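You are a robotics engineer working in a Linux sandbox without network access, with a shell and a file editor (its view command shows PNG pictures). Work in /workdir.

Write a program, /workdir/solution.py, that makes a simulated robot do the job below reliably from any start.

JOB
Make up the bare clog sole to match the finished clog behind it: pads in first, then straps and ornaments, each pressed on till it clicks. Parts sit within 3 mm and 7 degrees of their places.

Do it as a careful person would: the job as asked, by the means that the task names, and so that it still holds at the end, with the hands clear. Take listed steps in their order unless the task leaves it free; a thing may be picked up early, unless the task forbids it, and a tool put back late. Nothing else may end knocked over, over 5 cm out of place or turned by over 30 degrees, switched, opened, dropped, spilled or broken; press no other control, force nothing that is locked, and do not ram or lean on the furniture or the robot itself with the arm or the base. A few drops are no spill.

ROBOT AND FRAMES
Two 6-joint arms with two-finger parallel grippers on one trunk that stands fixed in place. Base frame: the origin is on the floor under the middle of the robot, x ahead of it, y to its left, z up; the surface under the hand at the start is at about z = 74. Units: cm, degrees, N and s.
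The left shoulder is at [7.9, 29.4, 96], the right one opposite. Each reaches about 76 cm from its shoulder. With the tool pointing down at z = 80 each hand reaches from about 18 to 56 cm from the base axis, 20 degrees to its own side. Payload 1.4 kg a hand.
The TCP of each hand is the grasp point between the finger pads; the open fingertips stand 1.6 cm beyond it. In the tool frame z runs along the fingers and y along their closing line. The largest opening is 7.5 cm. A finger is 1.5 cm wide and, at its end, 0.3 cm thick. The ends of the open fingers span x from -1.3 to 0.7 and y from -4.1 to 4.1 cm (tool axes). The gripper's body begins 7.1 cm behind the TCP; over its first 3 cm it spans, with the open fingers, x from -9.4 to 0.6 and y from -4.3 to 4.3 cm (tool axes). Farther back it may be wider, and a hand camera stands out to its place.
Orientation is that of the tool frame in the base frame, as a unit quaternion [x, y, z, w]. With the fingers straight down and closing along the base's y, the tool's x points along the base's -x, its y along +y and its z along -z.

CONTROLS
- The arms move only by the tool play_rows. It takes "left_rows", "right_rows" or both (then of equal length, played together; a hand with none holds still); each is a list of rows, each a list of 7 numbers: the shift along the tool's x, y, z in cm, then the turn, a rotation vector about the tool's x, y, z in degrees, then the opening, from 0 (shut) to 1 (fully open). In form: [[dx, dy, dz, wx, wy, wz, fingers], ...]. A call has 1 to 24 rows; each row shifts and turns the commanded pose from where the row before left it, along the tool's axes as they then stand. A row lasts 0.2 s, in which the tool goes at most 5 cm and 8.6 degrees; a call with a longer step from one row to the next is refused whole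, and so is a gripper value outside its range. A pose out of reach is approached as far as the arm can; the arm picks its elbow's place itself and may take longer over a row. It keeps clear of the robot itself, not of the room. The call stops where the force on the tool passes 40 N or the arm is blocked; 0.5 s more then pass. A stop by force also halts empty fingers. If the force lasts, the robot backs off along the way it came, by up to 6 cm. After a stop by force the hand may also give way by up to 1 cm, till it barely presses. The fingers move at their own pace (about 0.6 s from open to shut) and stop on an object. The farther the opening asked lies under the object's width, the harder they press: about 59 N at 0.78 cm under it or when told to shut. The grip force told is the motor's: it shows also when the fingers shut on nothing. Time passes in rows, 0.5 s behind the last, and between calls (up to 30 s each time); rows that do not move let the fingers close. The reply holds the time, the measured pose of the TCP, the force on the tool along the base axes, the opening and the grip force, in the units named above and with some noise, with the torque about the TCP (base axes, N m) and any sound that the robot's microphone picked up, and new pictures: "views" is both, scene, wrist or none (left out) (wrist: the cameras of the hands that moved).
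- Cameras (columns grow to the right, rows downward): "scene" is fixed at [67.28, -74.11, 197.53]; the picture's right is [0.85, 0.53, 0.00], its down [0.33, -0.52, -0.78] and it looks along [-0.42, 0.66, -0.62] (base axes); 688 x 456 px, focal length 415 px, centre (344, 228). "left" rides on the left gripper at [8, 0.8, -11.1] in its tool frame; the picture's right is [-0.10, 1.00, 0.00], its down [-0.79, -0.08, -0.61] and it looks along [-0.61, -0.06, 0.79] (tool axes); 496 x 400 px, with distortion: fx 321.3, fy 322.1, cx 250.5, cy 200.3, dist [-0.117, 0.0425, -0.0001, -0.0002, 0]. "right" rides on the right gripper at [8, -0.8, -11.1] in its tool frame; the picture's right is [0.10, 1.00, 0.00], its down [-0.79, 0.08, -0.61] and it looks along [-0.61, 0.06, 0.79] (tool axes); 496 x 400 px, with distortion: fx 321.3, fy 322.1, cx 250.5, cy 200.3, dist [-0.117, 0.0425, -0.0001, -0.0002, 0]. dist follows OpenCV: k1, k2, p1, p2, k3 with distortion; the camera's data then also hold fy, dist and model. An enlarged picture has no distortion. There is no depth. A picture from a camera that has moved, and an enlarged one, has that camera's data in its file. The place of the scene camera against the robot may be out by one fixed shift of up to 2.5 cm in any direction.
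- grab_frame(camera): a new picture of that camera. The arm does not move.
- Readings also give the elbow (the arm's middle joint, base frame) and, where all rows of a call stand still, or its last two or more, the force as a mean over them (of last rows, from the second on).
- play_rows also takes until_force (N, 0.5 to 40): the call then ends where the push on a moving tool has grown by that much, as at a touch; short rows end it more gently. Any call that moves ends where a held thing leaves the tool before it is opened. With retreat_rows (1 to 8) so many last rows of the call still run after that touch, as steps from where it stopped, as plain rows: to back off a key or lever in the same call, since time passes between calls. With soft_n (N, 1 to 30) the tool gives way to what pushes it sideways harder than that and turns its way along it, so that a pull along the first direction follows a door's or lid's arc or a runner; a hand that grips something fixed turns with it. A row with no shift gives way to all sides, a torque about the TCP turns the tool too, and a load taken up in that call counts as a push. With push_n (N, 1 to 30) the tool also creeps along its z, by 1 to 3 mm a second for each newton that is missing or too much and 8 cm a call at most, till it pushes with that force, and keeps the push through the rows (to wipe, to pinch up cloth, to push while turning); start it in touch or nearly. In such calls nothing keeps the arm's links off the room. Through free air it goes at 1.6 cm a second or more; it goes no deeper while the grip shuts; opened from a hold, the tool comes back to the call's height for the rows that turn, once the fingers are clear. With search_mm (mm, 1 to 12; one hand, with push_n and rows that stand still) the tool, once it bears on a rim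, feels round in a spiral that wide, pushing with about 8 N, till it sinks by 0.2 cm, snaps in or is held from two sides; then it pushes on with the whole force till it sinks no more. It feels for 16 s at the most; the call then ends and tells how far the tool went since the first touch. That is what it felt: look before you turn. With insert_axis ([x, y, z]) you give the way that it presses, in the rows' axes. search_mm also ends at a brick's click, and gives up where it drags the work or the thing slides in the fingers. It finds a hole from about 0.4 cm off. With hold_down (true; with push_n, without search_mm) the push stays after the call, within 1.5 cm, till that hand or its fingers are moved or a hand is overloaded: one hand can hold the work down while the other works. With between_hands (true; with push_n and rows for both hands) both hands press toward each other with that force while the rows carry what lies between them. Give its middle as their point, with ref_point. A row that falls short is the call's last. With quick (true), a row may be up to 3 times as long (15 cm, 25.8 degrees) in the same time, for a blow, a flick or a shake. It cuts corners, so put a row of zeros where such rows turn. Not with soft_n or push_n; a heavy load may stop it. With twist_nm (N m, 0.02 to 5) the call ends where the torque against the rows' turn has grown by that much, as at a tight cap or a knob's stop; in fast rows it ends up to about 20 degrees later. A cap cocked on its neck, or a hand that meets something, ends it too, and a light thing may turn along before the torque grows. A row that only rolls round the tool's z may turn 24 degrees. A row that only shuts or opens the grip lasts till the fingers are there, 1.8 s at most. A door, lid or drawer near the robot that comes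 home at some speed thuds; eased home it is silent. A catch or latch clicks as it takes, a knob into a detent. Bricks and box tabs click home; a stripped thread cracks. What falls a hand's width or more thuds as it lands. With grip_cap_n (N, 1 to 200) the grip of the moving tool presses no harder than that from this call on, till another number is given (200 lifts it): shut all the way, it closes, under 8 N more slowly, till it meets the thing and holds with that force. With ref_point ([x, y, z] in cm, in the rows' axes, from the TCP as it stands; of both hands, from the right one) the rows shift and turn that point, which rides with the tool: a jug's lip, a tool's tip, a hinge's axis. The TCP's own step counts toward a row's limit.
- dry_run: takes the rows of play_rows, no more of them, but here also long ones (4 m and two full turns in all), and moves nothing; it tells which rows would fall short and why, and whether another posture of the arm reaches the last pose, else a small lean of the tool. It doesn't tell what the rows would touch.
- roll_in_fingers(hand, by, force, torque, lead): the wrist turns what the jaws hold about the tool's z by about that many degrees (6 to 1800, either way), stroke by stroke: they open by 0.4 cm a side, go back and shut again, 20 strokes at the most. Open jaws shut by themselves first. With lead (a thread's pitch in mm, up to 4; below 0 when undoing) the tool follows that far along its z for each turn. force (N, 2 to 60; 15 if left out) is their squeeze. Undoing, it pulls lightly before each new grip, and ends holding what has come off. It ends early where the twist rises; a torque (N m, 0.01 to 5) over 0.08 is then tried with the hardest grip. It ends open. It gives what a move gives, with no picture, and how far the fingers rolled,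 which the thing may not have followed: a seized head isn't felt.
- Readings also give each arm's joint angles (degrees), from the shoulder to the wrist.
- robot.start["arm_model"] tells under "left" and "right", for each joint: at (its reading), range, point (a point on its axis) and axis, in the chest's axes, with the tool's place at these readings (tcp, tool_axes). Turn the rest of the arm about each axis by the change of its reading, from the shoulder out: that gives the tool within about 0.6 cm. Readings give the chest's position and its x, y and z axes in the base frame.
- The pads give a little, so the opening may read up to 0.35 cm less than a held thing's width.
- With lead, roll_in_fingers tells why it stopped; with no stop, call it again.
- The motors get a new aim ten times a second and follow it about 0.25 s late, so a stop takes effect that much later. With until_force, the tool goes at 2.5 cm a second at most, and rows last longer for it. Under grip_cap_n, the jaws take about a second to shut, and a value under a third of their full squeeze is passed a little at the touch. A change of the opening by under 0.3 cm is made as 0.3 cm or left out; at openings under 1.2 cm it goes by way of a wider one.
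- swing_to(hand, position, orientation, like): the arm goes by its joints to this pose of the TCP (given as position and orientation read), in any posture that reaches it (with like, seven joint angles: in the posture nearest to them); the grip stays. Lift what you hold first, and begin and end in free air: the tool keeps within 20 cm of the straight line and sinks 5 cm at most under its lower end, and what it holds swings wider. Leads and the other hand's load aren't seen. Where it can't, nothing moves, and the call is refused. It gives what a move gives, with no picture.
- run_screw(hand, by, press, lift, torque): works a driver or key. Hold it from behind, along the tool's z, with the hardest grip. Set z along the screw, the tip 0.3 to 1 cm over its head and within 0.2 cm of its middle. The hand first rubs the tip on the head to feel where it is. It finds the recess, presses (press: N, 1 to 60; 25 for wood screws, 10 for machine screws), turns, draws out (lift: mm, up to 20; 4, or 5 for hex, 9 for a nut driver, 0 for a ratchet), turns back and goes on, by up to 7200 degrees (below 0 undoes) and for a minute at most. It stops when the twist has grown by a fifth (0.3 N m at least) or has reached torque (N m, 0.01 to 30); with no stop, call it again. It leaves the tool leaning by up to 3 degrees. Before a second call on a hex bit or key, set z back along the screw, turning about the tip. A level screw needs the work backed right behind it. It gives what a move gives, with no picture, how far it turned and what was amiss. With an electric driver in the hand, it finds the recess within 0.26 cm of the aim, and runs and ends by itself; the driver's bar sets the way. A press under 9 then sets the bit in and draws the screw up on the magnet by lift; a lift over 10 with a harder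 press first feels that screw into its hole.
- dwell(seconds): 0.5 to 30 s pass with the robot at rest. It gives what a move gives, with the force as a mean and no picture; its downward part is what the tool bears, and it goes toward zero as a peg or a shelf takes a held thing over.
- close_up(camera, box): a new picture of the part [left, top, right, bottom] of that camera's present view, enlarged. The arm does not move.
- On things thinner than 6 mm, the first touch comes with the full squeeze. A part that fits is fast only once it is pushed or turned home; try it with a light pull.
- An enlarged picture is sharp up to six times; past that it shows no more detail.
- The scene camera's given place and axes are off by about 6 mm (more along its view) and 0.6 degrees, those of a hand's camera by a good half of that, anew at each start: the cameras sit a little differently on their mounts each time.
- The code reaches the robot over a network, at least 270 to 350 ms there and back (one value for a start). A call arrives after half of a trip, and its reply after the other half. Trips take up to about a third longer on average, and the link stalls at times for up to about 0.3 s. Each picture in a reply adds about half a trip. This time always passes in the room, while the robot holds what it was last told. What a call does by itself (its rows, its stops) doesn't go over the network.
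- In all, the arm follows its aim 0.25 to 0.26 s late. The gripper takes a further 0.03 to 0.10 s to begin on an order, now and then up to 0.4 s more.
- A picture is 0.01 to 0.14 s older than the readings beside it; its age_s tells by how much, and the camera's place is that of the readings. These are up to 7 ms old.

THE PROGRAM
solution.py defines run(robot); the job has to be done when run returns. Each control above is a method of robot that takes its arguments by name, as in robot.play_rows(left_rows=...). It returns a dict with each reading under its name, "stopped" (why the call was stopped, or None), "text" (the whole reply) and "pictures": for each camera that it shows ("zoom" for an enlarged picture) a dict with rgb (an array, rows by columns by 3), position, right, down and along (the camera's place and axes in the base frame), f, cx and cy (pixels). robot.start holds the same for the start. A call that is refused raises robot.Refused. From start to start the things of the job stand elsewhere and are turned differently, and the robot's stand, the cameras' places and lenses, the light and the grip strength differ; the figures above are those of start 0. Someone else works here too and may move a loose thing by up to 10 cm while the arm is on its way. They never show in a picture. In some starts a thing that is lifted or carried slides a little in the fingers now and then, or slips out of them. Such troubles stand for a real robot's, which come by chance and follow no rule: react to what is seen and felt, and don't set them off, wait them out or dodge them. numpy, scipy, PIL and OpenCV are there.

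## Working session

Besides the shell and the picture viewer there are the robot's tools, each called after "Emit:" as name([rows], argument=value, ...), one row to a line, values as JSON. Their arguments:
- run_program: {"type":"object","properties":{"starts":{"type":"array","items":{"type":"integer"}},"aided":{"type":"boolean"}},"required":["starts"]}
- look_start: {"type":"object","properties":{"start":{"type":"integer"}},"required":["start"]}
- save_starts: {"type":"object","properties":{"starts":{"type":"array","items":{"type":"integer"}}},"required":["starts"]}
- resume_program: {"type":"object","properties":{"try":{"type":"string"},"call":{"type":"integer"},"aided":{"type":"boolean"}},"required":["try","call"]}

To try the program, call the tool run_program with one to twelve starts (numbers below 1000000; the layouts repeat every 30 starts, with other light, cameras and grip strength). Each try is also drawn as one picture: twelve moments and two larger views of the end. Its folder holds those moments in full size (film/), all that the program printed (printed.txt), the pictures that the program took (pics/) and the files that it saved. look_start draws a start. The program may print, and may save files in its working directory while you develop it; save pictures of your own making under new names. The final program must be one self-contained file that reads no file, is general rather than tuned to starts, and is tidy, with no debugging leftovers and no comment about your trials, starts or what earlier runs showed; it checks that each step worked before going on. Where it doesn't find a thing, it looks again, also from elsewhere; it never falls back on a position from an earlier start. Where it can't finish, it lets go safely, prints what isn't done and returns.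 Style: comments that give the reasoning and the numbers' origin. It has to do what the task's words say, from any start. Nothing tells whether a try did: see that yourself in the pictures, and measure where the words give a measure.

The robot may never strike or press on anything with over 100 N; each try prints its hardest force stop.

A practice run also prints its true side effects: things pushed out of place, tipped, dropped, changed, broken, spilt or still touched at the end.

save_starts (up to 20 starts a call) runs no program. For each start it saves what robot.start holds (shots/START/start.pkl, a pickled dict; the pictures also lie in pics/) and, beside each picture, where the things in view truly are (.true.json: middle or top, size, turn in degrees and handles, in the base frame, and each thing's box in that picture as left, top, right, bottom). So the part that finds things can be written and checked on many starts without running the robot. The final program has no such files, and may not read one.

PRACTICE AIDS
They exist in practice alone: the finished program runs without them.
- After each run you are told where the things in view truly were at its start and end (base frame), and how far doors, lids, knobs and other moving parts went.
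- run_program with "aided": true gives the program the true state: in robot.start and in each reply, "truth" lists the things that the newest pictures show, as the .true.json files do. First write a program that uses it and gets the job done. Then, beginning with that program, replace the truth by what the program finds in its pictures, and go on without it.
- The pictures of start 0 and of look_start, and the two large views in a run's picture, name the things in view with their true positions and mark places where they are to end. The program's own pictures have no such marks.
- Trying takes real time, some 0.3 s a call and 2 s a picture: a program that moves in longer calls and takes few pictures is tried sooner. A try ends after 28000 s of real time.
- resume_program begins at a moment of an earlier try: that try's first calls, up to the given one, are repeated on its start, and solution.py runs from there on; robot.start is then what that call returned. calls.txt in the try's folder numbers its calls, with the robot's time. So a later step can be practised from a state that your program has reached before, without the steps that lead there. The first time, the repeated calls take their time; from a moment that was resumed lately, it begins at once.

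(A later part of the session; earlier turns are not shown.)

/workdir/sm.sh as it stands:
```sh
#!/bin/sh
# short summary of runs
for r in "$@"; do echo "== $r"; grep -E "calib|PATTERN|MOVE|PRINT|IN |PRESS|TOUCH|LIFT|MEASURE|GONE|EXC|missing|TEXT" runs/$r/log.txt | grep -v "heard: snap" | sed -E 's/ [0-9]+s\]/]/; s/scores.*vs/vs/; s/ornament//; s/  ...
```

Emit:
run_program(starts=[46,52,35,51,30,31,32,33,34,41,42,47], aided=true)

```text
start 46: the program ran to its end; ended at 1116 s after 699 calls; force stops 0; side effects: none; picture: runs/033_start46/film.png
truly, at the start (base frame, cm): bare clog sole middle [36.0, 7.2, 75.7], turned -74.0 degrees; round clog pad middle [38.9, -16.4, 74.4], turned -89.0 degrees; long clog pad middle [30.3, -17.5, 74.4], turned -71.0 degrees; yellow clog strap middle [40.2, 28.7, 76.2], turned -75.0 degrees; red clog strap middle [52.6, 30.4, 76.8], turned -84.0 degrees; flower ornament middle [32.3, -10.8, 74.4], turned -91.0 degrees; blue clog strap middle [25.6, 27.4, 75.0], turned -102.0 degrees; red tape gun middle [35.7, 49.2, 76.9], turned 5.0 degrees; small brown carton right wall middle [32.3, 69.5, 74.4], turned to 2.0 degrees (shut 90.0, open 0.0); small brown carton right bottom flap middle [24.1, 69.5, 74.4], turned to -0.0 degrees (shut 90.0, open 0.0); small brown carton right top flap middle [40.6, 69.5, 74.4], turned to -0.0 degrees (shut 90.0, open 0.0); small brown carton back wall middle [32.3, 73.0, 75.1], turned to 178.0 degrees (shut 90.0, open 0.0); small brown carton back bottom flap middle [23.7, 73.0, 75.1], turned to 0.0 degrees (shut 90.0, open 0.0); knob rose middle [34.3, -47.0, 74.4], turned -90.0 degrees; small brown carton back top flap middle [41.0, 73.0, 75.1], turned to 0.0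 degrees (shut 90.0, open 0.0); finished clog middle [57.8, 5.5, 82.8], turned -90.0 degrees
truly, at the end (base frame, cm): bare clog sole middle [36.0, 7.2, 75.7], turned -74.0 degrees; round clog pad middle [33.7, 14.9, 77.2], turned -77.0 degrees; long clog pad middle [37.6, 2.4, 77.2], turned -74.0 degrees; yellow clog strap middle [38.5, -1.0, 78.6], turned -74.0 degrees; brass ornament middle [36.1, 6.2, 83.1], turned -147.0 degrees; red clog strap middle [37.4, 2.6, 79.2], turned -74.0 degrees; flower ornament middle [37.4, 2.6, 81.9], turned -14.0 degrees; blue clog strap middle [36.1, 6.2, 79.8], turned 106.0 degrees; brass ornament middle [38.5, -1.0, 80.8], turned -55.0 degrees; knob rose middle [34.3, -47.0, 74.4], turned -90.0 degrees; red tape gun middle [35.7, 49.2, 76.9], turned 5.0 degrees; keyhole shield middle [33.8, -53.0, 74.4], turned -90.0 degrees; latch bolt middle [40.4, -54.3, 74.9], turned -90.0 degrees; latch follower middle [34.3, -59.2, 75.1], turned -90.0 degrees; dead bolt middle [46.3, -55.8, 75.2], turned -90.0 degrees; snib slide middle [52.0, -48.7, 75.0], turned -90.0 degrees
truly, parts that move: small brown carton right wall turns from 90 (shut) to 0 (open) degrees: 2 at the start, 2 to 2 on the way, 2 at the end; small brown carton right bottom flap turns from 90 (shut) to 0 (open) degrees: -0 at the start, -0 to -0 on the way, -0 at the end; small brown carton right top flap turns from 90 (shut) to 0 (open) degrees: -0 at the start, -0 to -0 on the way, -0 at the end; small brown carton back wall turns from 90 (shut) to 0 (open) degrees: 178 at the start, 178 to 178 on the way, 178 at the end; small brown carton back bottom flap turns from 90 (shut) to 0 (open) degrees: 0 at the start, 0 to 0 on the way, 0 at the end; small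 brown carton back top flap turns from 90 (shut) to 0 (open) degrees: 0 at the start, 0 to 0 on the way, 0 at the end
[72] The long pad: it was not where it had been seen.
[81] The long pad: the arm was stopped on its way.
[519] The brass ornament: it slipped out of the fingers.
[699] The clog is made up.
[699] cpu 34

start 52: the program ran to its end; ended at 1110 s after 721 calls; force stops 0; side effects: none; picture: runs/033_start52/film.png
truly, at the start (base frame, cm): bare clog sole middle [47.5, 15.8, 75.7], turned -86.0 degrees; round clog pad middle [59.7, 0.7, 74.4], turned -49.0 degrees; long clog pad middle [48.4, -2.4, 74.4], turned -96.0 degrees; yellow clog strap middle [60.1, 27.1, 76.2], turned -104.0 degrees; red clog strap middle [61.4, 40.6, 76.8], turned -108.0 degrees; flower ornament middle [51.6, -9.1, 74.4], turned -84.0 degrees; blue clog strap middle [39.7, 35.9, 75.0], turned 103.0 degrees; brass ornament middle [46.1, -12.2, 74.4], turned -75.0 degrees; latch follower middle [49.3, -49.2, 75.1], turned -90.0 degrees; keyhole shield middle [48.8, -43.0, 74.4], turned -90.0 degrees; knob rose middle [49.3, -37.0, 74.4], turned -90.0 degrees; red tape gun middle [50.7, 59.2, 76.9], turned 5.0 degrees; latch bolt middle [55.4, -44.3, 74.9], turned -90.0 degrees; small brown carton right bottom flap middle [39.1, 79.5, 74.4], turned to -0.0 degrees (shut 90.0, open 0.0); dead bolt middle [61.3, -45.8, 75.2], turned -90.0 degrees; small brown carton back bottom flap middle [38.7, 83.0, 75.1], turned to 0.0 degrees (shut 90.0, open 0.0)
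truly, at the end (base frame, cm): bare clog sole middle [47.5, 15.7, 75.7], turned -86.0 degrees; round clog pad middle [46.9, 23.7, 77.2], turned -85.0 degrees; long clog pad middle [48.2, 10.5, 77.2], turned -86.0 degrees; yellow clog strap middle [48.4, 7.2, 78.6], turned -86.0 degrees; brass ornament middle [47.5, 14.7, 83.1], turned -113.0 degrees; red clog strap middle [48.0, 11.0, 79.2], turned -86.0 degrees; flower ornament middle [48.0, 11.0, 81.9], turned -86.0 degrees; blue clog strap middle [47.5, 14.7, 79.8], turned -86.0 degrees; brass ornament middle [48.4, 7.2, 80.8], turned -56.0 degrees; keyhole shield middle [48.8, -43.0, 74.4], turned -90.0 degrees; knob rose middle [49.3, -37.0, 74.4], turned -90.0 degrees; latch follower middle [49.3, -49.2, 75.1], turned -90.0 degrees; latch bolt middle [55.4, -44.3, 74.9], turned -90.0 degrees; red tape gun middle [50.7, 59.2, 76.9], turned 5.0 degrees; dead bolt middle [61.3, -45.8, 75.2], turned -90.0 degrees
truly, parts that move: small brown carton right bottom flap turns from 90 (shut) to 0 (open) degrees: -0 at the start, -0 to -0 on the way, -0 at the end; small brown carton back bottom flap turns from 90 (shut) to 0 (open) degrees: 0 at the start, 0 to 0 on the way, 0 at the end; small brown carton back top flap turns from 90 (shut) to 0 (open) degrees: 0 at the start, 0 to 0 on the way, 0 at the end; small brown carton back wall turns from 90 (shut) to 0 (open) degrees: 178 at the start, 178 to 178 on the way, 178 at the end
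[721] The clog is made up.
[721] cpu 38

start 35: the program ran to its end; ended at 1030 s after 633 calls; force stops 0; side effects: none; picture: runs/033_start35/film.png
truly, at the start (base frame, cm): bare clog sole middle [33.5, 7.1, 75.7], turned -100.0 degrees; round clog pad middle [39.4, -16.9, 74.4], turned -47.0 degrees; long clog pad middle [30.1, -15.8, 74.4], turned -89.0 degrees; yellow clog strap middle [38.6, 27.3, 75.0], turned 106.0 degrees; red clog strap middle [41.5, 33.9, 76.8], turned -86.0 degrees; blue clog strap middle [22.3, 26.5, 77.4], turned -80.0 degrees; finished clog middle [57.8, 5.5, 82.8], turned -90.0 degrees; pattern riser middle [57.8, 5.5, 76.0], turned -90.0 degrees; knob rose middle [34.3, -47.0, 74.4], turned -90.0 degrees; latch bolt middle [40.4, -54.3, 74.9], turned -90.0 degrees; snib slide middle [52.0, -48.7, 75.0], turned -90.0 degrees; dead bolt middle [46.3, -55.8, 75.2], turned -90.0 degrees; thumb nut middle [57.8, -50.0, 74.6], turned -90.0 degrees
truly, at the end (base frame, cm): bare clog sole middle [33.5, 7.1, 75.7], turned -100.0 degrees; long clog pad middle [32.7, 1.8, 77.2], turned -100.0 degrees; yellow clog strap middle [32.2, -1.4, 78.6], turned -100.0 degrees; brass ornament middle [32.2, -1.4, 80.8], turned -173.0 degrees; red clog strap middle [32.7, 2.3, 79.2], turned -100.0 degrees; flower ornament middle [32.7, 2.3, 81.9], turned -100.0 degrees; blue clog strap middle [33.1, 6.1, 79.8], turned -100.0 degrees; brass ornament middle [33.1, 6.1, 83.1], turned -160.0 degrees; knob rose middle [34.3, -47.0, 74.4], turned -90.0 degrees; red tape gun middle [35.7, 49.2, 76.9], turned 5.0 degrees; keyhole shield middle [33.8, -53.0, 74.4], turned -90.0 degrees; latch follower middle [34.3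, -59.2, 75.1], turned -90.0 degrees; latch bolt middle [40.4, -54.3, 74.9], turned -90.0 degrees; dead bolt middle [46.3, -55.8, 75.2], turned -90.0 degrees; snib slide middle [52.0, -48.7, 75.0], turned -90.0 degrees; small brown carton back bottom flap middle [23.7, 73.0, 75.1], turned to 0.0 degrees (shut 90.0, open 0.0)
truly, parts that move: small brown carton back bottom flap turns from 90 (shut) to 0 (open) degrees: 0 at the start, 0 to 0 on the way, 0 at the end; small brown carton back wall turns from 90 (shut) to 0 (open) degrees: 178 at the start, 178 to 178 on the way, 178 at the end; small brown carton back top flap turns from 90 (shut) to 0 (open) degrees: 0 at the start, 0 to 0 on the way, 0 at the end; small brown carton right bottom flap turns from 90 (shut) to 0 (open) degrees: -0 at the start, -0 to -0 on the way, -0 at the end; small brown carton right wall turns from 90 (shut) to 0 (open) degrees: 2 at the start, 2 to 2 on the way, 2 at the end; small brown carton right top flap turns from 90 (shut) to 0 (open) degrees: -0 at the start, -0 to -0 on the way, -0 at the end
[633] The clog is made up.
[633] cpu 28

start 51: the program ran to its end; ended at 1856 s after 1275 calls; force stops 0; side effects: none; picture: runs/033_start51/film.png
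truly, at the start (base frame, cm): bare clog sole middle [59.3, 18.1, 75.7], turned -107.0 degrees; round clog pad middle [64.6, -2.9, 74.4], turned -121.0 degrees; long clog pad middle [52.6, -9.5, 74.4], turned -90.0 degrees; yellow clog strap middle [68.0, 36.1, 76.2], turned -79.0 degrees; brass ornament middle [47.7, 8.1, 74.4], turned -52.0 degrees; red clog strap middle [63.1, 43.9, 76.8], turned -87.0 degrees; flower ornament middle [39.4, -4.6, 74.4], turned -92.0 degrees; blue clog strap middle [50.3, 40.7, 77.4], turned -100.0 degrees; brass ornament middle [47.0, -10.5, 74.4], turned -68.0 degrees; red tape gun middle [55.7, 59.2, 76.9], turned 5.0 degrees; knob rose middle [54.3, -37.0, 74.4], turned -90.0 degrees; small brown carton right bottom flap middle [44.1, 79.5, 74.4], turned to -0.0 degrees (shut 90.0, open 0.0); keyhole shield middle [53.8, -43.0, 74.4], turned -90.0 degrees; small brown carton back bottom flap middle [43.7, 83.0, 75.1], turned to 0.0 degrees (shut 90.0, open 0.0)
truly, at the end (base frame, cm): bare clog sole middle [59.3, 17.9, 75.7], turned -105.0 degrees; round clog pad middle [61.5, 25.7, 77.2], turned -105.0 degrees; long clog pad middle [58.2, 12.7, 77.2], turned -106.0 degrees; yellow clog strap middle [57.3, 9.6, 78.6], turned -106.0 degrees; brass ornament middle [58.9, 17.0, 83.1], turned -40.0 degrees; red clog strap middle [58.1, 13.3, 79.2], turned -106.0 degrees; flower ornament middle [58.1, 13.3, 81.9], turned 134.0 degrees; blue clog strap middle [58.9, 17.0, 79.8], turned -105.0 degrees; brass ornament middle [57.3, 9.6, 80.8], turned -58.0 degrees; keyhole shield middle [53.8, -43.0, 74.4], turned -90.0 degrees; latch follower middle [54.3, -49.2, 75.1], turned -90.0 degrees; knob rose middle [54.3, -37.0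, 74.4], turned -90.0 degrees; latch bolt middle [60.4, -44.3, 74.9], turned -90.0 degrees; red tape gun middle [55.7, 59.2, 76.9], turned 5.0 degrees
truly, parts that move: small brown carton right bottom flap turns from 90 (shut) to 0 (open) degrees: -0 at the start, -0 to -0 on the way, -0 at the end; small brown carton back bottom flap turns from 90 (shut) to 0 (open) degrees: 0 at the start, 0 to 0 on the way, 0 at the end; small brown carton back top flap turns from 90 (shut) to 0 (open) degrees: 0 at the start, 0 to 0 on the way, 0 at the end; small brown carton back wall turns from 90 (shut) to 0 (open) degrees: 178 at the start, 178 to 178 on the way, 178 at the end
[77] The long pad: it was not where it had been seen.
[337] The round pad: the sole was not where it had been seen.
[348] The round pad: the sole was not where it had been seen.
[403] The yellow strap: the arm was stopped on its way.
[702] The brass ornament: it didn't go into its hole.
[817] The flower ornament: the way down is no longer free.
[870] The flower ornament: the way down is no longer free.
[931] The flower ornament: a straight move is out of reach.
[986] The flower ornament: the sole was not where it had been seen.
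[1022] The flower ornament: the fingers didn't come down beside it.
[1059] The flower ornament: the sole was not where it had been seen.
[1112] The flower ornament: the way down is no longer free.
[1275] The clog is made up.
[1275] cpu 58

start 30: the program ran to its end; ended at 1046 s after 705 calls; force stops 0; side effects: none; picture: runs/033_start30/film.png
truly, at the start (base frame, cm): bare clog sole middle [45.8, 13.5, 75.7], turned -10.0 degrees; round clog pad middle [58.7, -0.8, 74.4], turned -137.0 degrees; long clog pad middle [46.4, -9.4, 74.4], turned -95.0 degrees; yellow clog strap middle [55.4, 28.0, 76.2], turned -60.0 degrees; brass ornament middle [43.0, 3.9, 74.4], turned -127.0 degrees; red clog strap middle [44.7, 34.5, 76.8], turned -86.0 degrees; flower ornament middle [37.0, 2.9, 74.4], turned -54.0 degrees; blue clog strap middle [41.3, 27.6, 77.4], turned -69.0 degrees; brass ornament middle [39.5, -7.8, 74.4], turned -108.0 degrees; knob rose middle [49.3, -37.0, 74.4], turned -90.0 degrees; finished clog middle [72.8, 15.5, 82.8], turned -90.0 degrees; pattern riser middle [72.8, 15.5, 76.0], turned -90.0 degrees
truly, at the end (base frame, cm): bare clog sole middle [45.8, 13.5, 75.7], turned -10.0 degrees; round clog pad middle [37.8, 14.6, 77.2], turned -9.0 degrees; long clog pad middle [51.0, 12.8, 77.2], turned 170.0 degrees; yellow clog strap middle [54.3, 12.3, 78.6], turned 170.0 degrees; brass ornament middle [46.8, 13.2, 83.1], turned -130.0 degrees; red clog strap middle [50.5, 12.8, 79.2], turned 170.0 degrees; flower ornament middle [50.5, 12.8, 81.9], turned -9.0 degrees; blue clog strap middle [46.8, 13.2, 79.8], turned 170.0 degrees; brass ornament middle [54.3, 12.3, 80.8], turned -100.0 degrees;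 keyhole shield middle [48.8, -43.0, 74.4], turned -90.0 degrees; knob rose middle [49.3, -37.0, 74.4], turned -90.0 degrees; latch follower middle [49.3, -49.2, 75.1], turned -90.0 degrees; latch bolt middle [55.4, -44.3, 74.9], turned -90.0 degrees; red tape gun middle [50.7, 59.2, 76.9], turned 5.0 degrees; dead bolt middle [61.3, -45.8, 75.2], turned -90.0 degrees
[519] The brass ornament: it was not where it had been seen.
[705] The clog is made up.
[705] cpu 33

start 31: the program ran to its end; ended at 930 s after 619 calls; force stops 0; side effects: none; picture: runs/033_start31/film.png
truly, at the start (base frame, cm): bare clog sole middle [47.3, 17.7, 75.7], turned 84.0 degrees; round clog pad middle [37.1, 7.6, 74.4], turned -87.0 degrees; long clog pad middle [30.4, 4.1, 74.4], turned -77.0 degrees; yellow clog strap middle [58.3, 35.0, 76.2], turned -113.0 degrees; brass ornament middle [30.7, 18.0, 74.4], turned -82.0 degrees; red clog strap middle [49.7, 43.5, 76.8], turned -51.0 degrees; flower ornament middle [41.3, 1.1, 74.4], turned 4.0 degrees; blue clog strap middle [37.7, 37.7, 77.4], turned -121.0 degrees; brass ornament middle [36.1, 0.5, 74.4], turned -118.0 degrees; knob rose middle [44.3, -37.0, 74.4], turned -90.0 degrees; finished clog middle [67.8, 15.5, 82.8], turned -90.0 degrees
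truly, at the end (base frame, cm): bare clog sole middle [47.2, 17.7, 75.7], turned 85.0 degrees; round clog pad middle [46.6, 9.8, 77.2], turned -96.0 degrees; long clog pad middle [47.7, 23.0, 77.2], turned -95.0 degrees; yellow clog strap middle [47.8, 26.3, 78.6], turned -96.0 degrees; brass ornament middle [47.8, 26.3, 80.8], turned -13.0 degrees; red clog strap middle [47.6, 22.5, 79.2], turned -96.0 degrees; flower ornament middle [47.6, 22.5, 81.9], turned 85.0 degrees; blue clog strap middle [47.5, 18.7, 79.8], turned -95.0 degrees; brass ornament middle [47.5, 18.7, 83.1], turned 20.0 degrees; keyhole shield middle [43.8, -43.0, 74.4], turned -90.0 degrees; knob rose middle [44.3, -37.0, 74.4], turned -90.0 degrees; latch follower middle [44.3, -49.2, 75.1], turned -90.0 degrees; latch bolt middle [50.4, -44.3, 74.9], turned -90.0 degrees; red tape gun middle [45.7, 59.2, 76.9], turned 5.0 degrees; dead bolt middle [56.3, -45.8, 75.2], turned -90.0 degrees; snib slide middle [62.0, -38.7, 75.0], turned -90.0 degrees
truly, parts that move: small brown carton back top flap turns from 90 (shut) to 0 (open) degrees: 0 at the start, 0 to 0 on the way, 0 at the end; small brown carton back wall turns from 90 (shut) to 0 (open) degrees: 178 at the start, 178 to 178 on the way, 178 at the end; small brown carton back bottom flap turns from 90 (shut) to 0 (open) degrees: 0 at the start, 0 to 0 on the way, 0 at the end; small brown carton right top flap turns from 90 (shut) to 0 (open) degrees: -0 at the start, -0 to -0 on the way, -0 at the end; small brown carton right wall turns from 90 (shut) to 0 (open) degrees: 2 at the start, 2 to 2 on the way, 2 at the end
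[147] The round pad: it was not where it had been seen.
[533] The brass ornament: it has slid in the fingers, so its height there isn't known.
[619] The clog is made up.
[619] cpu 24

start 32: the program ran to its end; ended at 1214 s after 779 calls; force stops 0; side effects: none; picture: runs/033_start32/film.png
truly, at the start (base frame, cm): bare clog sole middle [51.8, 14.2, 75.7], turned -95.0 degrees; round clog pad middle [46.9, -5.7, 74.4], turned -81.0 degrees; long clog pad middle [40.2, -3.3, 74.4], turned 89.0 degrees; yellow clog strap middle [54.7, 33.4, 75.0], turned -125.0 degrees; brass ornament middle [41.0, 15.6, 74.4], turned -118.0 degrees; red clog strap middle [44.4, 43.6, 75.0], turned 112.0 degrees; flower ornament middle [39.2, 5.7, 74.4], turned -68.0 degrees; blue clog strap middle [35.2, 36.0, 77.4], turned -82.0 degrees; brass ornament middle [29.7, -11.1, 74.4], turned -75.0 degrees; knob rose middle [44.3, -37.0, 74.4], turned -90.0 degrees; finished clog middle [67.8, 15.5, 82.8], turned -90.0 degrees; pattern riser middle [67.8, 15.5, 76.0], turned -90.0 degrees; keyhole shield middle [43.8, -43.0, 74.4], turned -90.0 degrees; latch bolt middle [50.4, -44.3, 74.9], turned -90.0 degrees
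truly, at the end (base frame, cm): bare clog sole middle [51.8, 14.2, 75.7], turned -95.0 degrees; round clog pad middle [52.4, 22.2, 77.2], turned -94.0 degrees; long clog pad middle [51.6, 8.9, 77.2], turned -95.0 degrees; yellow clog strap middle [51.3, 5.6, 78.6], turned 85.0 degrees; brass ornament middle [51.6, 13.2, 83.1], turned -147.0 degrees; red clog strap middle [51.5, 9.4, 79.2], turned 85.0 degrees; flower ornament middle [51.5, 9.4, 81.9], turned 85.0 degrees; blue clog strap middle [51.6, 13.2, 79.8], turned -95.0 degrees; brass ornament middle [51.3, 5.6, 80.8], turned -65.0 degrees; keyhole shield middle [43.8, -43.0, 74.4], turned -90.0 degrees; knob rose middle [44.3, -37.0, 74.4], turned -90.0 degrees; latch follower middle [44.3, -49.2, 75.1], turned -90.0 degrees; latch bolt middle [50.4, -44.3, 74.9], turned -90.0 degrees; red tape gun middle [45.7, 59.2, 76.9], turned 5.0 degrees; dead bolt middle [56.3, -45.8, 75.2], turned -90.0 degrees; snib slide middle [62.0, -38.7, 75.0], turned -90.0 degrees
truly, parts that move: small brown carton back top flap turns from 90 (shut) to 0 (open) degrees: 0 at the start, 0 to 0 on the way, 0 at the end; small brown carton right bottom flap turns from 90 (shut) to 0 (open) degrees: -0 at the start, -0 to -0 on the way, -0 at the end
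[156] The round pad: it was not where it had been seen.
[298] The yellow strap: it is out of reach.
[446] The red strap: the way down is no longer free.
[779] The clog is made up.
[779] cpu 41

start 33: the program ran to its end; ended at 927 s after 621 calls; force stops 0; side effects: none; picture: runs/033_start33/film.png
truly, at the start (base frame, cm): bare clog sole middle [49.9, 17.8, 75.7], turned -83.0 degrees; round clog pad middle [56.8, -7.8, 74.4], turned -98.0 degrees; long clog pad middle [45.8, 0.1, 74.4], turned -92.0 degrees; yellow clog strap middle [54.4, 34.9, 76.2], turned -85.0 degrees; brass ornament middle [34.3, 9.1, 74.4], turned -104.0 degrees; red clog strap middle [52.9, 44.4, 76.8], turned -85.0 degrees; flower ornament middle [35.0, -0.1, 74.4], turned -67.0 degrees; blue clog strap middle [35.2, 25.7, 77.4], turned -87.0 degrees; brass ornament middle [47.9, -8.9, 74.4], turned -80.0 degrees; latch follower middle [49.3, -49.2, 75.1], turned -90.0 degrees; keyhole shield middle [48.8, -43.0, 74.4], turned -90.0 degrees; knob rose middle [49.3, -37.0, 74.4], turned -90.0 degrees; latch bolt middle [55.4, -44.3, 74.9], turned -90.0 degrees; dead bolt middle [61.3, -45.8, 75.2], turned -90.0 degrees; snib slide middle [67.0, -38.7, 75.0], turned -90.0 degrees
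truly, at the end (base frame, cm): bare clog sole middle [49.9, 17.8, 75.7], turned -83.0 degrees; round clog pad middle [48.8, 25.7, 77.2], turned -82.0 degrees; long clog pad middle [50.7, 12.8, 77.2], turned -83.0 degrees; yellow clog strap middle [51.2, 9.3, 78.6], turned -83.0 degrees; brass ornament middle [49.9, 16.7, 83.1], turned -139.0 degrees; red clog strap middle [50.6, 13.0, 79.2], turned -83.0 degrees; flower ornament middle [50.6, 13.0, 81.9], turned -143.0 degrees; blue clog strap middle [49.9, 16.7, 79.8], turned -83.0 degrees; brass ornament middle [51.2, 9.3, 80.8], turned -85.0 degrees; keyhole shield middle [48.8, -43.0, 74.4], turned -90.0 degrees; latch follower middle [49.3, -49.2, 75.1], turned -90.0 degrees; knob rose middle [49.3, -37.0, 74.4], turned -90.0 degrees; latch bolt middle [55.4, -44.3, 74.9], turned -90.0 degrees; red tape gun middle [50.7, 59.2, 76.9], turned 5.0 degrees; dead bolt middle [61.3, -45.8, 75.2], turned -90.0 degrees
truly, parts that move: small brown carton back wall turns from 90 (shut) to 0 (open) degrees: 178 at the start, 178 to 178 on the way, 178 at the end; small brown carton back top flap turns from 90 (shut) to 0 (open) degrees: 0 at the start, 0 to 0 on the way, 0 at the end
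[147] The round pad: the way down is no longer free.
[621] The clog is made up.
[621] cpu 28

start 34: the program ran to its end; ended at 1000 s after 679 calls; force stops 0; side effects: none; picture: runs/033_start34/film.png
truly, at the start (base frame, cm): bare clog sole middle [55.9, 17.5, 75.7], turned -85.0 degrees; round clog pad middle [57.9, -6.0, 74.4], turned -111.0 degrees; long clog pad middle [46.3, -1.5, 74.4], turned -55.0 degrees; yellow clog strap middle [56.1, 36.3, 76.2], turned -72.0 degrees; brass ornament middle [45.2, 9.5, 74.4], turned -122.0 degrees; red clog strap middle [48.4, 44.8, 76.8], turned -84.0 degrees; flower ornament middle [38.9, 3.0, 74.4], turned -125.0 degrees; blue clog strap middle [40.5, 36.7, 75.0], turned -135.0 degrees; brass ornament middle [43.0, -11.4, 74.4], turned -119.0 degrees; knob rose middle [49.3, -37.0, 74.4], turned -90.0 degrees
truly, at the end (base frame, cm): bare clog sole middle [55.9, 17.5, 75.7], turned -85.0 degrees; round clog pad middle [55.0, 25.5, 77.2], turned 94.0 degrees; long clog pad middle [56.4, 12.3, 77.2], turned -85.0 degrees; yellow clog strap middle [56.8, 9.0, 78.6], turned -85.0 degrees; brass ornament middle [55.8, 16.5, 83.1], turned -133.0 degrees; red clog strap middle [56.3, 12.8, 79.2], turned -85.0 degrees; flower ornament middle [56.3, 12.8, 81.9], turned -146.0 degrees; blue clog strap middle [55.8, 16.5, 79.8], turned -85.0 degrees; brass ornament middle [56.8, 9.0, 80.8], turned -98.0 degrees; keyhole shield middle [48.8, -43.0, 74.4], turned -90.0 degrees; latch follower middle [49.3, -49.2, 75.1], turned -90.0 degrees; knob rose middle [49.3, -37.0, 74.4], turned -90.0 degrees; latch bolt middle [55.4, -44.3, 74.9], turned -90.0 degrees; red tape gun middle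 [50.7, 59.2, 76.9], turned 5.0 degrees; dead bolt middle [61.3, -45.8, 75.2], turned -90.0 degrees
truly, parts that move: small brown carton back wall turns from 90 (shut) to 0 (open) degrees: 178 at the start, 178 to 178 on the way, 178 at the end; small brown carton back bottom flap turns from 90 (shut) to 0 (open) degrees: 0 at the start, 0 to 0 on the way, 0 at the end; small brown carton back top flap turns from 90 (shut) to 0 (open) degrees: 0 at the start, 0 to 0 on the way, 0 at the end
[679] The clog is made up.
[679] cpu 26

start 41: the program ran to its end; ended at 993 s after 631 calls; force stops 0; side effects: none; picture: runs/033_start41/film.png
truly, at the start (base frame, cm): bare clog sole middle [42.7, 10.8, 75.7], turned -85.0 degrees; round clog pad middle [55.2, 2.6, 74.4], turned -104.0 degrees; long clog pad middle [42.4, -8.5, 74.4], turned -100.0 degrees; yellow clog strap middle [56.5, 22.7, 75.0], turned 85.0 degrees; brass ornament middle [27.8, 12.0, 74.4], turned -83.0 degrees; red clog strap middle [62.3, 35.1, 76.8], turned -60.0 degrees; flower ornament middle [31.5, -12.9, 74.4], turned 58.0 degrees; blue clog strap middle [40.4, 26.5, 77.4], turned -91.0 degrees; brass ornament middle [42.5, -16.9, 74.4], turned -87.0 degrees; red tape gun middle [45.7, 54.2, 76.9], turned 5.0 degrees; small brown carton right bottom flap middle [34.1, 74.5, 74.4], turned to -0.0 degrees (shut 90.0, open 0.0); knob rose middle [44.3, -42.0, 74.4], turned -90.0 degrees; small brown carton back bottom flap middle [33.7, 78.0, 75.1], turned to 0.0 degrees (shut 90.0, open 0.0); small brown carton right wall middle [42.3, 74.5, 74.4], turned to 2.0 degrees (shut 90.0, open 0.0); small brown carton back wall middle [42.3, 78.0, 75.1], turned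 to 178.0 degrees (shut 90.0, open 0.0)
truly, at the end (base frame, cm): bare clog sole middle [42.6, 10.8, 75.7], turned -85.0 degrees; round clog pad middle [41.6, 18.7, 77.2], turned -85.0 degrees; long clog pad middle [43.3, 5.8, 77.2], turned -84.0 degrees; yellow clog strap middle [43.6, 2.2, 78.6], turned 96.0 degrees; brass ornament middle [43.6, 2.2, 80.8], turned -129.0 degrees; red clog strap middle [43.1, 6.0, 79.2], turned -85.0 degrees; flower ornament middle [43.1, 6.0, 81.9], turned -25.0 degrees; blue clog strap middle [42.5, 9.8, 79.8], turned -84.0 degrees; brass ornament middle [42.5, 9.8, 83.1], turned -48.0 degrees; knob rose middle [44.3, -42.0, 74.4], turned -90.0 degrees; keyhole shield middle [43.8, -48.0, 74.4], turned -90.0 degrees; latch follower middle [44.3, -54.2, 75.1], turned -90.0 degrees; red tape gun middle [45.7, 54.2, 76.9], turned 5.0 degrees; latch bolt middle [50.4, -49.3, 74.9], turned -90.0 degrees; dead bolt middle [56.3, -50.8, 75.2], turned -90.0 degrees; snib slide middle [62.0, -43.7, 75.0], turned -90.0 degrees
truly, parts that move: small brown carton right bottom flap turns from 90 (shut) to 0 (open) degrees: -0 at the start, -0 to -0 on the way, -0 at the end; small brown carton back bottom flap turns from 90 (shut) to 0 (open) degrees: 0 at the start, 0 to 0 on the way, 0 at the end; small brown carton right wall turns from 90 (shut) to 0 (open) degrees: 2 at the start, 2 to 2 on the way, 2 at the end; small brown carton back wall turns from 90 (shut) to 0 (open) degrees: 178 at the start, 178 to 178 on the way, 178 at the end; small brown carton right top flap turns from 90 (shut) to 0 (open) degrees: -0 at the start, -0 to -0 on the way, -0 at the end; small brown carton back top flap turns from 90 (shut) to 0 (open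) degrees: 0 at the start, 0 to 0 on the way, 0 at the end
[94] The long pad: it was not where it had been seen.
[631] The clog is made up.
[631] cpu 24

start 42: the program ran to its end; ended at 853 s after 598 calls; force stops 0; side effects: none; picture: runs/033_start42/film.png
truly, at the start (base frame, cm): bare clog sole middle [49.5, 16.1, 75.7], turned -72.0 degrees; round clog pad middle [52.9, -2.8, 74.4], turned -65.0 degrees; long clog pad middle [43.3, -4.0, 74.4], turned -84.0 degrees; yellow clog strap middle [43.4, 33.1, 76.2], turned -95.0 degrees; brass ornament middle [28.0, 13.0, 74.4], turned -90.0 degrees; red clog strap middle [52.0, 38.3, 76.8], turned -82.0 degrees; flower ornament middle [33.6, 7.7, 74.4], turned 131.0 degrees; blue clog strap middle [35.0, 32.1, 77.4], turned -117.0 degrees; brass ornament middle [38.3, -9.2, 74.4], turned 126.0 degrees; knob rose middle [44.3, -37.0, 74.4], turned -90.0 degrees; keyhole shield middle [43.8, -43.0, 74.4], turned -90.0 degrees; finished clog middle [67.8, 15.5, 82.8], turned -90.0 degrees; latch bolt middle [50.4, -44.3, 74.9], turned -90.0 degrees; pattern riser middle [67.8, 15.5, 76.0], turned -90.0 degrees
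truly, at the end (base frame, cm): bare clog sole middle [49.5, 16.1, 75.7], turned -72.0 degrees; round clog pad middle [46.9, 23.8, 77.2], turned -71.0 degrees; long clog pad middle [51.4, 11.2, 77.2], turned -72.0 degrees; yellow clog strap middle [52.4, 8.0, 78.6], turned -72.0 degrees; brass ornament middle [52.4, 8.0, 80.8], turned -73.0 degrees; red clog strap middle [51.1, 11.6, 79.2], turned -72.0 degrees; flower ornament middle [51.1, 11.6, 81.9], turned 107.0 degrees; blue clog strap middle [49.7, 15.1, 79.8], turned -72.0 degrees; brass ornament middle [49.7, 15.1, 83.1], turned 147.0 degrees; keyhole shield middle [43.8, -43.0, 74.4], turned -90.0 degrees; latch follower middle [44.3, -49.2, 75.1], turned -90.0 degrees; knob rose middle [44.3, -37.0, 74.4], turned -90.0 degrees; latch bolt middle [50.4, -44.3, 74.9], turned -90.0 degrees; red tape gun middle [45.7, 59.2, 76.9], turned 5.0 degrees; dead bolt middle [56.3, -45.8, 75.2], turned -90.0 degrees; snib slide middle [62.0, -38.7, 75.0], turned -90.0 degrees
truly, parts that move: small brown carton right bottom flap turns from 90 (shut) to 0 (open) degrees: -0 at the start, -0 to -0 on the way, -0 at the end
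[598] The clog is made up.
[598] cpu 24

start 47: the program ran to its end; ended at 956 s after 601 calls; force stops 0; side effects: none; picture: runs/033_start47/film.png
truly, at the start (base frame, cm): bare clog sole middle [44.5, 7.2, 75.7], turned -105.0 degrees; round clog pad middle [34.7, -20.7, 74.4], turned 60.0 degrees; long clog pad middle [34.6, -11.0, 74.4], turned -36.0 degrees; yellow clog strap middle [42.1, 24.1, 76.2], turned -73.0 degrees; brass ornament middle [30.3, 1.5, 74.4], turned -67.0 degrees; red clog strap middle [45.6, 33.4, 76.8], turned -102.0 degrees; flower ornament middle [31.9, -4.3, 74.4], turned 166.0 degrees; blue clog strap middle [32.8, 25.8, 77.4], turned -123.0 degrees; brass ornament middle [41.0, -21.6, 74.4], turned -82.0 degrees; red tape gun middle [40.7, 49.2, 76.9], turned 5.0 degrees; knob rose middle [39.3, -47.0, 74.4], turned -90.0 degrees; small brown carton right bottom flap middle [29.1, 69.5, 74.4], turned to -0.0 degrees (shut 90.0, open 0.0); small brown carton right wall middle [37.3, 69.5, 74.4], turned to 2.0 degrees (shut 90.0, open 0.0); small brown carton back bottom flap middle [28.7, 73.0, 75.1], turned to 0.0 degrees (shut 90.0, open 0.0); small brown carton back wall middle [37.3, 73.0, 75.1], turned to 178.0 degrees (shut 90.0, open 0.0); small brown carton right top flap middle [45.6, 69.5, 74.4], turned to -0.0 degrees (shut 90.0, open 0.0)
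truly, at the end (base frame, cm): bare clog sole middle [44.5, 7.2, 75.7], turned -106.0 degrees; round clog pad middle [46.4, 15.1, 77.2], turned 74.0 degrees; long clog pad middle [43.2, 2.1, 77.2], turned 75.0 degrees; yellow clog strap middle [42.4, -1.2, 78.6], turned -105.0 degrees; brass ornament middle [44.1, 6.3, 83.1], turned -75.0 degrees; red clog strap middle [43.3, 2.6, 79.2], turned -105.0 degrees; flower ornament middle [43.3, 2.6, 81.9], turned 134.0 degrees; blue clog strap middle [44.1, 6.3, 79.8], turned -106.0 degrees; brass ornament middle [42.4, -1.2, 80.8], turned -14.0 degrees; knob rose middle [39.3, -47.0, 74.4], turned -90.0 degrees; red tape gun middle [40.7, 49.2, 76.9], turned 5.0 degrees; keyhole shield middle [38.8, -53.0, 74.4], turned -90.0 degrees; latch follower middle [39.3, -59.2, 75.1], turned -90.0 degrees; latch bolt middle [45.4, -54.3, 74.9], turned -90.0 degrees; dead bolt middle [51.3, -55.8, 75.2], turned -90.0 degrees; small brown carton back bottom flap middle [28.7, 73.0, 75.1], turned to 0.0 degrees (shut 90.0, open 0.0)
truly, parts that move: small brown carton right bottom flap turns from 90 (shut) to 0 (open) degrees: -0 at the start, -0 to -0 on the way, -0 at the end; small brown carton right wall turns from 90 (shut) to 0 (open) degrees: 2 at the start, 2 to 2 on the way, 2 at the end; small brown carton back bottom flap turns from 90 (shut) to 0 (open) degrees: 0 at the start, 0 to 0 on the way, 0 at the end; small brown carton back wall turns from 90 (shut) to 0 (open) degrees: 178 at the start, 178 to 178 on the way, 178 at the end; small brown carton right top flap turns from 90 (shut) to 0 (open) degrees: -0 at the start, -0 to -0 on the way, -0 at the end; small brown carton back top flap turns from 90 (shut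) to 0 (open) degrees: 0 at the start, 0 to 0 on the way, 0 at the end
[601] The clog is made up.
[601] cpu 25
```

```bash
cd /workdir && cp -r src src_033 && ./sm.sh 033_start46 033_start51
```

```text
== 033_start46
[38] calib miss 0.23 n 14 vs truth [0.19 0.16 0. ] yaw -74.2/-74.0 tilt 0
[43] PATTERN [58.59 5.38 80.87] -90.7 [('bra', 'blu', 0.0), ('bra', 'yel', 0.0), ('flo', 'red', -30.0)]
[65] MOVE long pad [ 30.42 -17.84] lean 0 right tilt 0 width 4.0 home
[72] PRINT The long pad: it was not where it had been seen.
[76] MOVE long pad [ 23.78 -21.38] lean 1 right tilt 9 width 4.0 home
[81] TEXT right hand out of reach, approached as far as the arm can: row 4 (row 4: the arm would meet the robot's body; short by 0.4 cm and 0.0 degree
[81] PRINT The long pad: the arm was stopped on its way.
[85] MOVE long pad [ 23.78 -21.23] lean 0 left tilt 16 width 4.0 home
[130] IN long pad True steps 9
[144] MEASURE long pad [-0.08 0.02 0.11 -2.05 0.43 0.51] score 0.93 vs truth [ 0.15 -0.15 0.09] yaw -74.3/-74.0 tilt 0
[148] TOUCH left tilt 0 q [41.94 48.87 71.71 59.94 90.22 -2.43]
[163] PRESS [4, 9, 11, 14, 16, 20, 23, 0] no click 
[171] MEASURE long pad [-0.08 0.02 0.09 -1.93 0.3 0.5 ] score 0.93 vs truth [ 0.15 -0.18 0.08] yaw -74.3/-74.0 tilt 0
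[175] TOUCH left tilt 0 q [41.91 48.99 71.22 60.44 89.97 -2.6 ]
[193] PRESS [7, 10, 13, 15, 18, 20, 22, 1] no click 
[201] MEASURE long pad [-0.09 0.02 0.09 -1.94 0.29 0.5 ] score 0.94 vs truth [ 0.13 -0.22 0.09] yaw -74.3/-74.0 tilt 0
[201] MOVE round pad [ 39.02 -16.53] lean 1 right tilt 17 width 5.0 home
[240] IN round pad True steps 5
[253] MEASURE round pad [-0. 0.03 -0.04 0.09 1.15 -1.8 ] score 0.87 vs truth [0. 0.03 0.04] yaw -74.3/-76.0 tilt 0
[257] TOUCH left tilt 0 q [ 27.88 28.61 107.36 44.5 90.14 -2.38]
[273] PRESS [7, 10, 14, 15, 18, 21, 23, 2] no click 
[281] MEASURE round pad [-0.01 0.03 -0.04 0.07 1.24 -1.6 ] score 0.85 vs truth [0.05 0.06 0.03] yaw -74.3/-77.0 tilt 0
[281] MOVE yellow strap [40.11 29.04] lean 1 left tilt 1 width 2.0 home
[311] IN yellow strap True steps 11
[323] PRESS [7, 9, 13, 16, 18, 3] CLICK 
[326] MOVE red strap [52.84 30.55] lean 0 left tilt 8 width 2.0 home
[367] IN red strap True steps 10
[378] PRESS [5, 8, 13, 13, 16, 21, 1] CLICK 
[381] MOVE blue strap [28.16 29.68] lean 91 left tilt 1 width 0.4 carry to [28.16 29.68] lean 90
[409] MOVE blue strap [28.01 29.68] lean 90 right tilt 46 width 0.4 carry to [28. -4.] lean 6
[440] MOVE blue strap [28.03 -4.06] lean 0 left tilt 0 width 2.0 home
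[480] IN blue strap True steps 16
[490] PRESS [6, 9, 9, 15, 16, 18, 1] CLICK 
[493] MOVE brass [ 19.13 -12.25] lean 0 right tilt 23 width 1.7 carry to [ 24. -12.] lean 0
[519] TEXT heard: thud
[519] TEXT stopped in row 5 (right hand): the held thing left the tool; the commanded pose is now the measured one
[519] PRINT The brass : it slipped out of the fingers.
[527] MOVE brass [25.34 -9.45] lean 0 left tilt 0 width 1.7 home
[570] IN brass True steps 11
[576] PRESS [7, 2] CLICK 
[579] MOVE flower [ 32.41 -10.67] lean 0 left tilt 0 width 2.7 home
[620] IN flower True steps 11
[625] PRESS [5, 8, 1] CLICK 
[628] MOVE brass [19.64 -8.03] lean 0 left tilt 16 width 1.7 home
[670] IN brass True steps 10
[677] PRESS [8, 9, 14, 3] CLICK 
[686] MEASURE brass [-0.01 -0.01 0.06 -0.18 1.21 -0.93] score 0.96 vs truth [0.2 0.05 0.03] yaw -74.4/-147.0 tilt 0
[692] MEASURE brass [-0.04 -0.02 0.09 -0.49 2.19 0.91] score 0.99 vs truth [ 0.37 -0.09 0.12] yaw -74.5/-55.0 tilt 0
[698] MEASURE flower [0. 0. 0.08 0.45 0.54 0.03] score 0.96 vs truth [0.21 0.02 0. ] yaw -104.4/-14.0 tilt 0
[699] PRINT The clog is made up.
== 033_start51
[38] calib miss 0.12 n 13 vs truth [ 0.22 -0.53 0. ] yaw -107.0/-107.0 tilt 0
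[44] PATTERN [78.16 14.96 81.65] -93.2 [('bra', 'blu', 0.0), ('bra', 'yel', 0.0), ('flo', 'red', -30.0)]
[71] MOVE long pad [ 52.61 -10.54] lean 1 right tilt 8 width 4.0 carry to [48. -4.] lean 0
[77] PRINT The long pad: it was not where it had been seen.
[81] MOVE long pad [58.8 -9.65] lean 1 right tilt 24 width 6.2 carry to [44. 0.] lean 0
[127] MOVE long pad [44.3 0.05] lean 0 left tilt 23 width 6.2 home
[173] IN long pad True steps 10
[187] MEASURE long pad [ 0.09 0.07 -0.04 -0.59 0.11 -0.64] score 0.97 vs truth [ 1.07 -1.03 0.48] yaw -107.0/-107.0 tilt 0
[191] TOUCH left tilt 16 q [ 23.13 60.51 52.22 55.57 93.71 -88.04]
[210] PRESS [8, 10, 13, 17, 20, 22, 25, 3] no click 
[218] MEASURE long pad [ 0.09 0.1 -0.04 -0.59 0.13 -0.68] score 0.97 vs truth [ 0.68 -0.69 0.38] yaw -107.0/-107.0 tilt 0
[218] MOVE round pad [64.95 -3.86] lean 0 right tilt 47 width 4.2 carry to [48. 0.] lean 0
[270] MOVE round pad [48.04 0.26] lean 0 left tilt 30 width 5.0 home
[321] IN round pad True steps 12
[334] MEASURE round pad [-0.09 0.1 -0.01 -0.38 -0.01 -0.68] score 0.95 vs truth [ 1.51 -0.75 0.58] yaw -107.1/-107.0 tilt 0
[337] PRINT The round pad: the sole was not where it had been seen.
[345] MEASURE round pad [-0.09 0.1 -0.01 -0.55 0.13 -0.39] score 0.95 vs truth [ 1.51 -0.85 0.5 ] yaw -107.0/-107.0 tilt 0
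[348] PRINT The round pad: the sole was not where it had been seen.
[356] MEASURE round pad [-0.09 0.1 -0.03 -0.39 0.31 -0.11] score 0.95 vs truth [ 0.91 -0.75 0.26] yaw -107.0/-107.0 tilt 0
[361] TOUCH left tilt 23 q [ 0.34 55.02 65.54 41.4 90.51 83.57]
[379] PRESS [5, 9, 13, 15, 18, 1] no click 
[387] MEASURE round pad [-0.07 0.12 -0.02 -0.25 0.2 -0.2 ] score 0.96 vs truth [ 1.23 -0.76 0.46] yaw -107.1/-106.0 tilt 0
[387] MOVE yellow strap [68.18 35.49] lean 0 left tilt 39 width 2.0 home
[403] TEXT stopped in row 9 (left hand): the arm was blocked; the commanded pose is now the measured one
[403] PRINT The yellow strap: the arm was stopped on its way.
[425] MOVE yellow strap [48.45 19.54] lean 0 left tilt 30 width 2.0 home
[463] IN yellow strap True steps 16
[473] PRESS [7, 11, 11, 4] CLICK 
[476] MOVE red strap [63.5 43.29] lean 0 left tilt 35 width 2.0 home
[518] IN red strap True steps 12
[529] PRESS [6, 10, 12, 4] CLICK 
[532] MOVE blue strap [50.67 40.32] lean 1 left tilt 22 width 2.0 home
[566] IN blue strap True steps 13
[574] PRESS [8, 10, 12, 3] CLICK 
[577] MOVE brass [ 46.87 -11.31] lean 0 left tilt 30 width 1.7 home
[653] PRESS [6, 10, 0] no click 
[699] IN brass False steps 86
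[702] LIFT off ok
[702] PRINT The brass : it didn't go into its hole.
[719] MOVE brass [48.11 23.77] lean 0 left tilt 30 width 1.7 home
[763] IN brass True steps 13
[772] PRESS [7, 9, 13, 3] CLICK 
[775] MOVE flower [39.19 -5.16] lean 0 left tilt 23 width 2.7 home
[817] PRINT The flower : the way down is no longer free.
[834] MOVE flower [44.05 23.71] lean 0 left tilt 23 width 2.7 home
[870] PRINT The flower : the way down is no longer free.
[886] MOVE flower [43.94 23.73] lean 0 left tilt 23 width 2.7 home
[931] PRINT The flower : a straight move is out of reach.
[946] MOVE flower [43.2 24.16] lean 0 left tilt 23 width 2.7 home
[986] LIFT off ok
[986] PRINT The flower : the sole was not where it had been seen.
[1007] MOVE flower [44.65 19.77] lean 0 left tilt 39 width 2.7 home
[1022] PRINT The flower : the fingers didn't come down beside it.
[1028] MOVE flower [44.36 19.88] lean 0 left tilt 35 width 2.7 home
[1059] PRINT The flower : the sole was not where it had been seen.
[1079] MOVE flower [47.97 19.84] lean 0 left tilt 35 width 2.7 home
[1112] PRINT The flower : the way down is no longer free.
[1130] MOVE flower [48.33 20. ] lean 0 left tilt 30 width 2.7 home
[1190] IN flower True steps 25
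[1198] PRESS [7, 2] CLICK 
[1201] MOVE brass [47.74 7.41] lean 0 left tilt 30 width 1.7 home
[1246] IN brass True steps 10
[1253] PRESS [7, 2] CLICK 
[1262] MEASURE brass [-0. -0. 0.06 0.11 0.91 -0.12] score 0.91 vs truth [ 0.33 -0.69 0.08] yaw -105.9/-40.0 tilt 0
[1268] MEASURE brass [ 0.01 0.01 0.05 -0.58 0.36 -0.05] score 0.84 vs truth [ 0.22 -0.78 0.2 ] yaw -105.8/-58.0 tilt 0
[1274] MEASURE flower [-0. -0. 0.08 0.03 0.43 0.17] score 0.96 vs truth [ 0.29 -0.74 0.12] yaw -135.9/134.0 tilt 0
[1275] PRINT The clog is made up.
```

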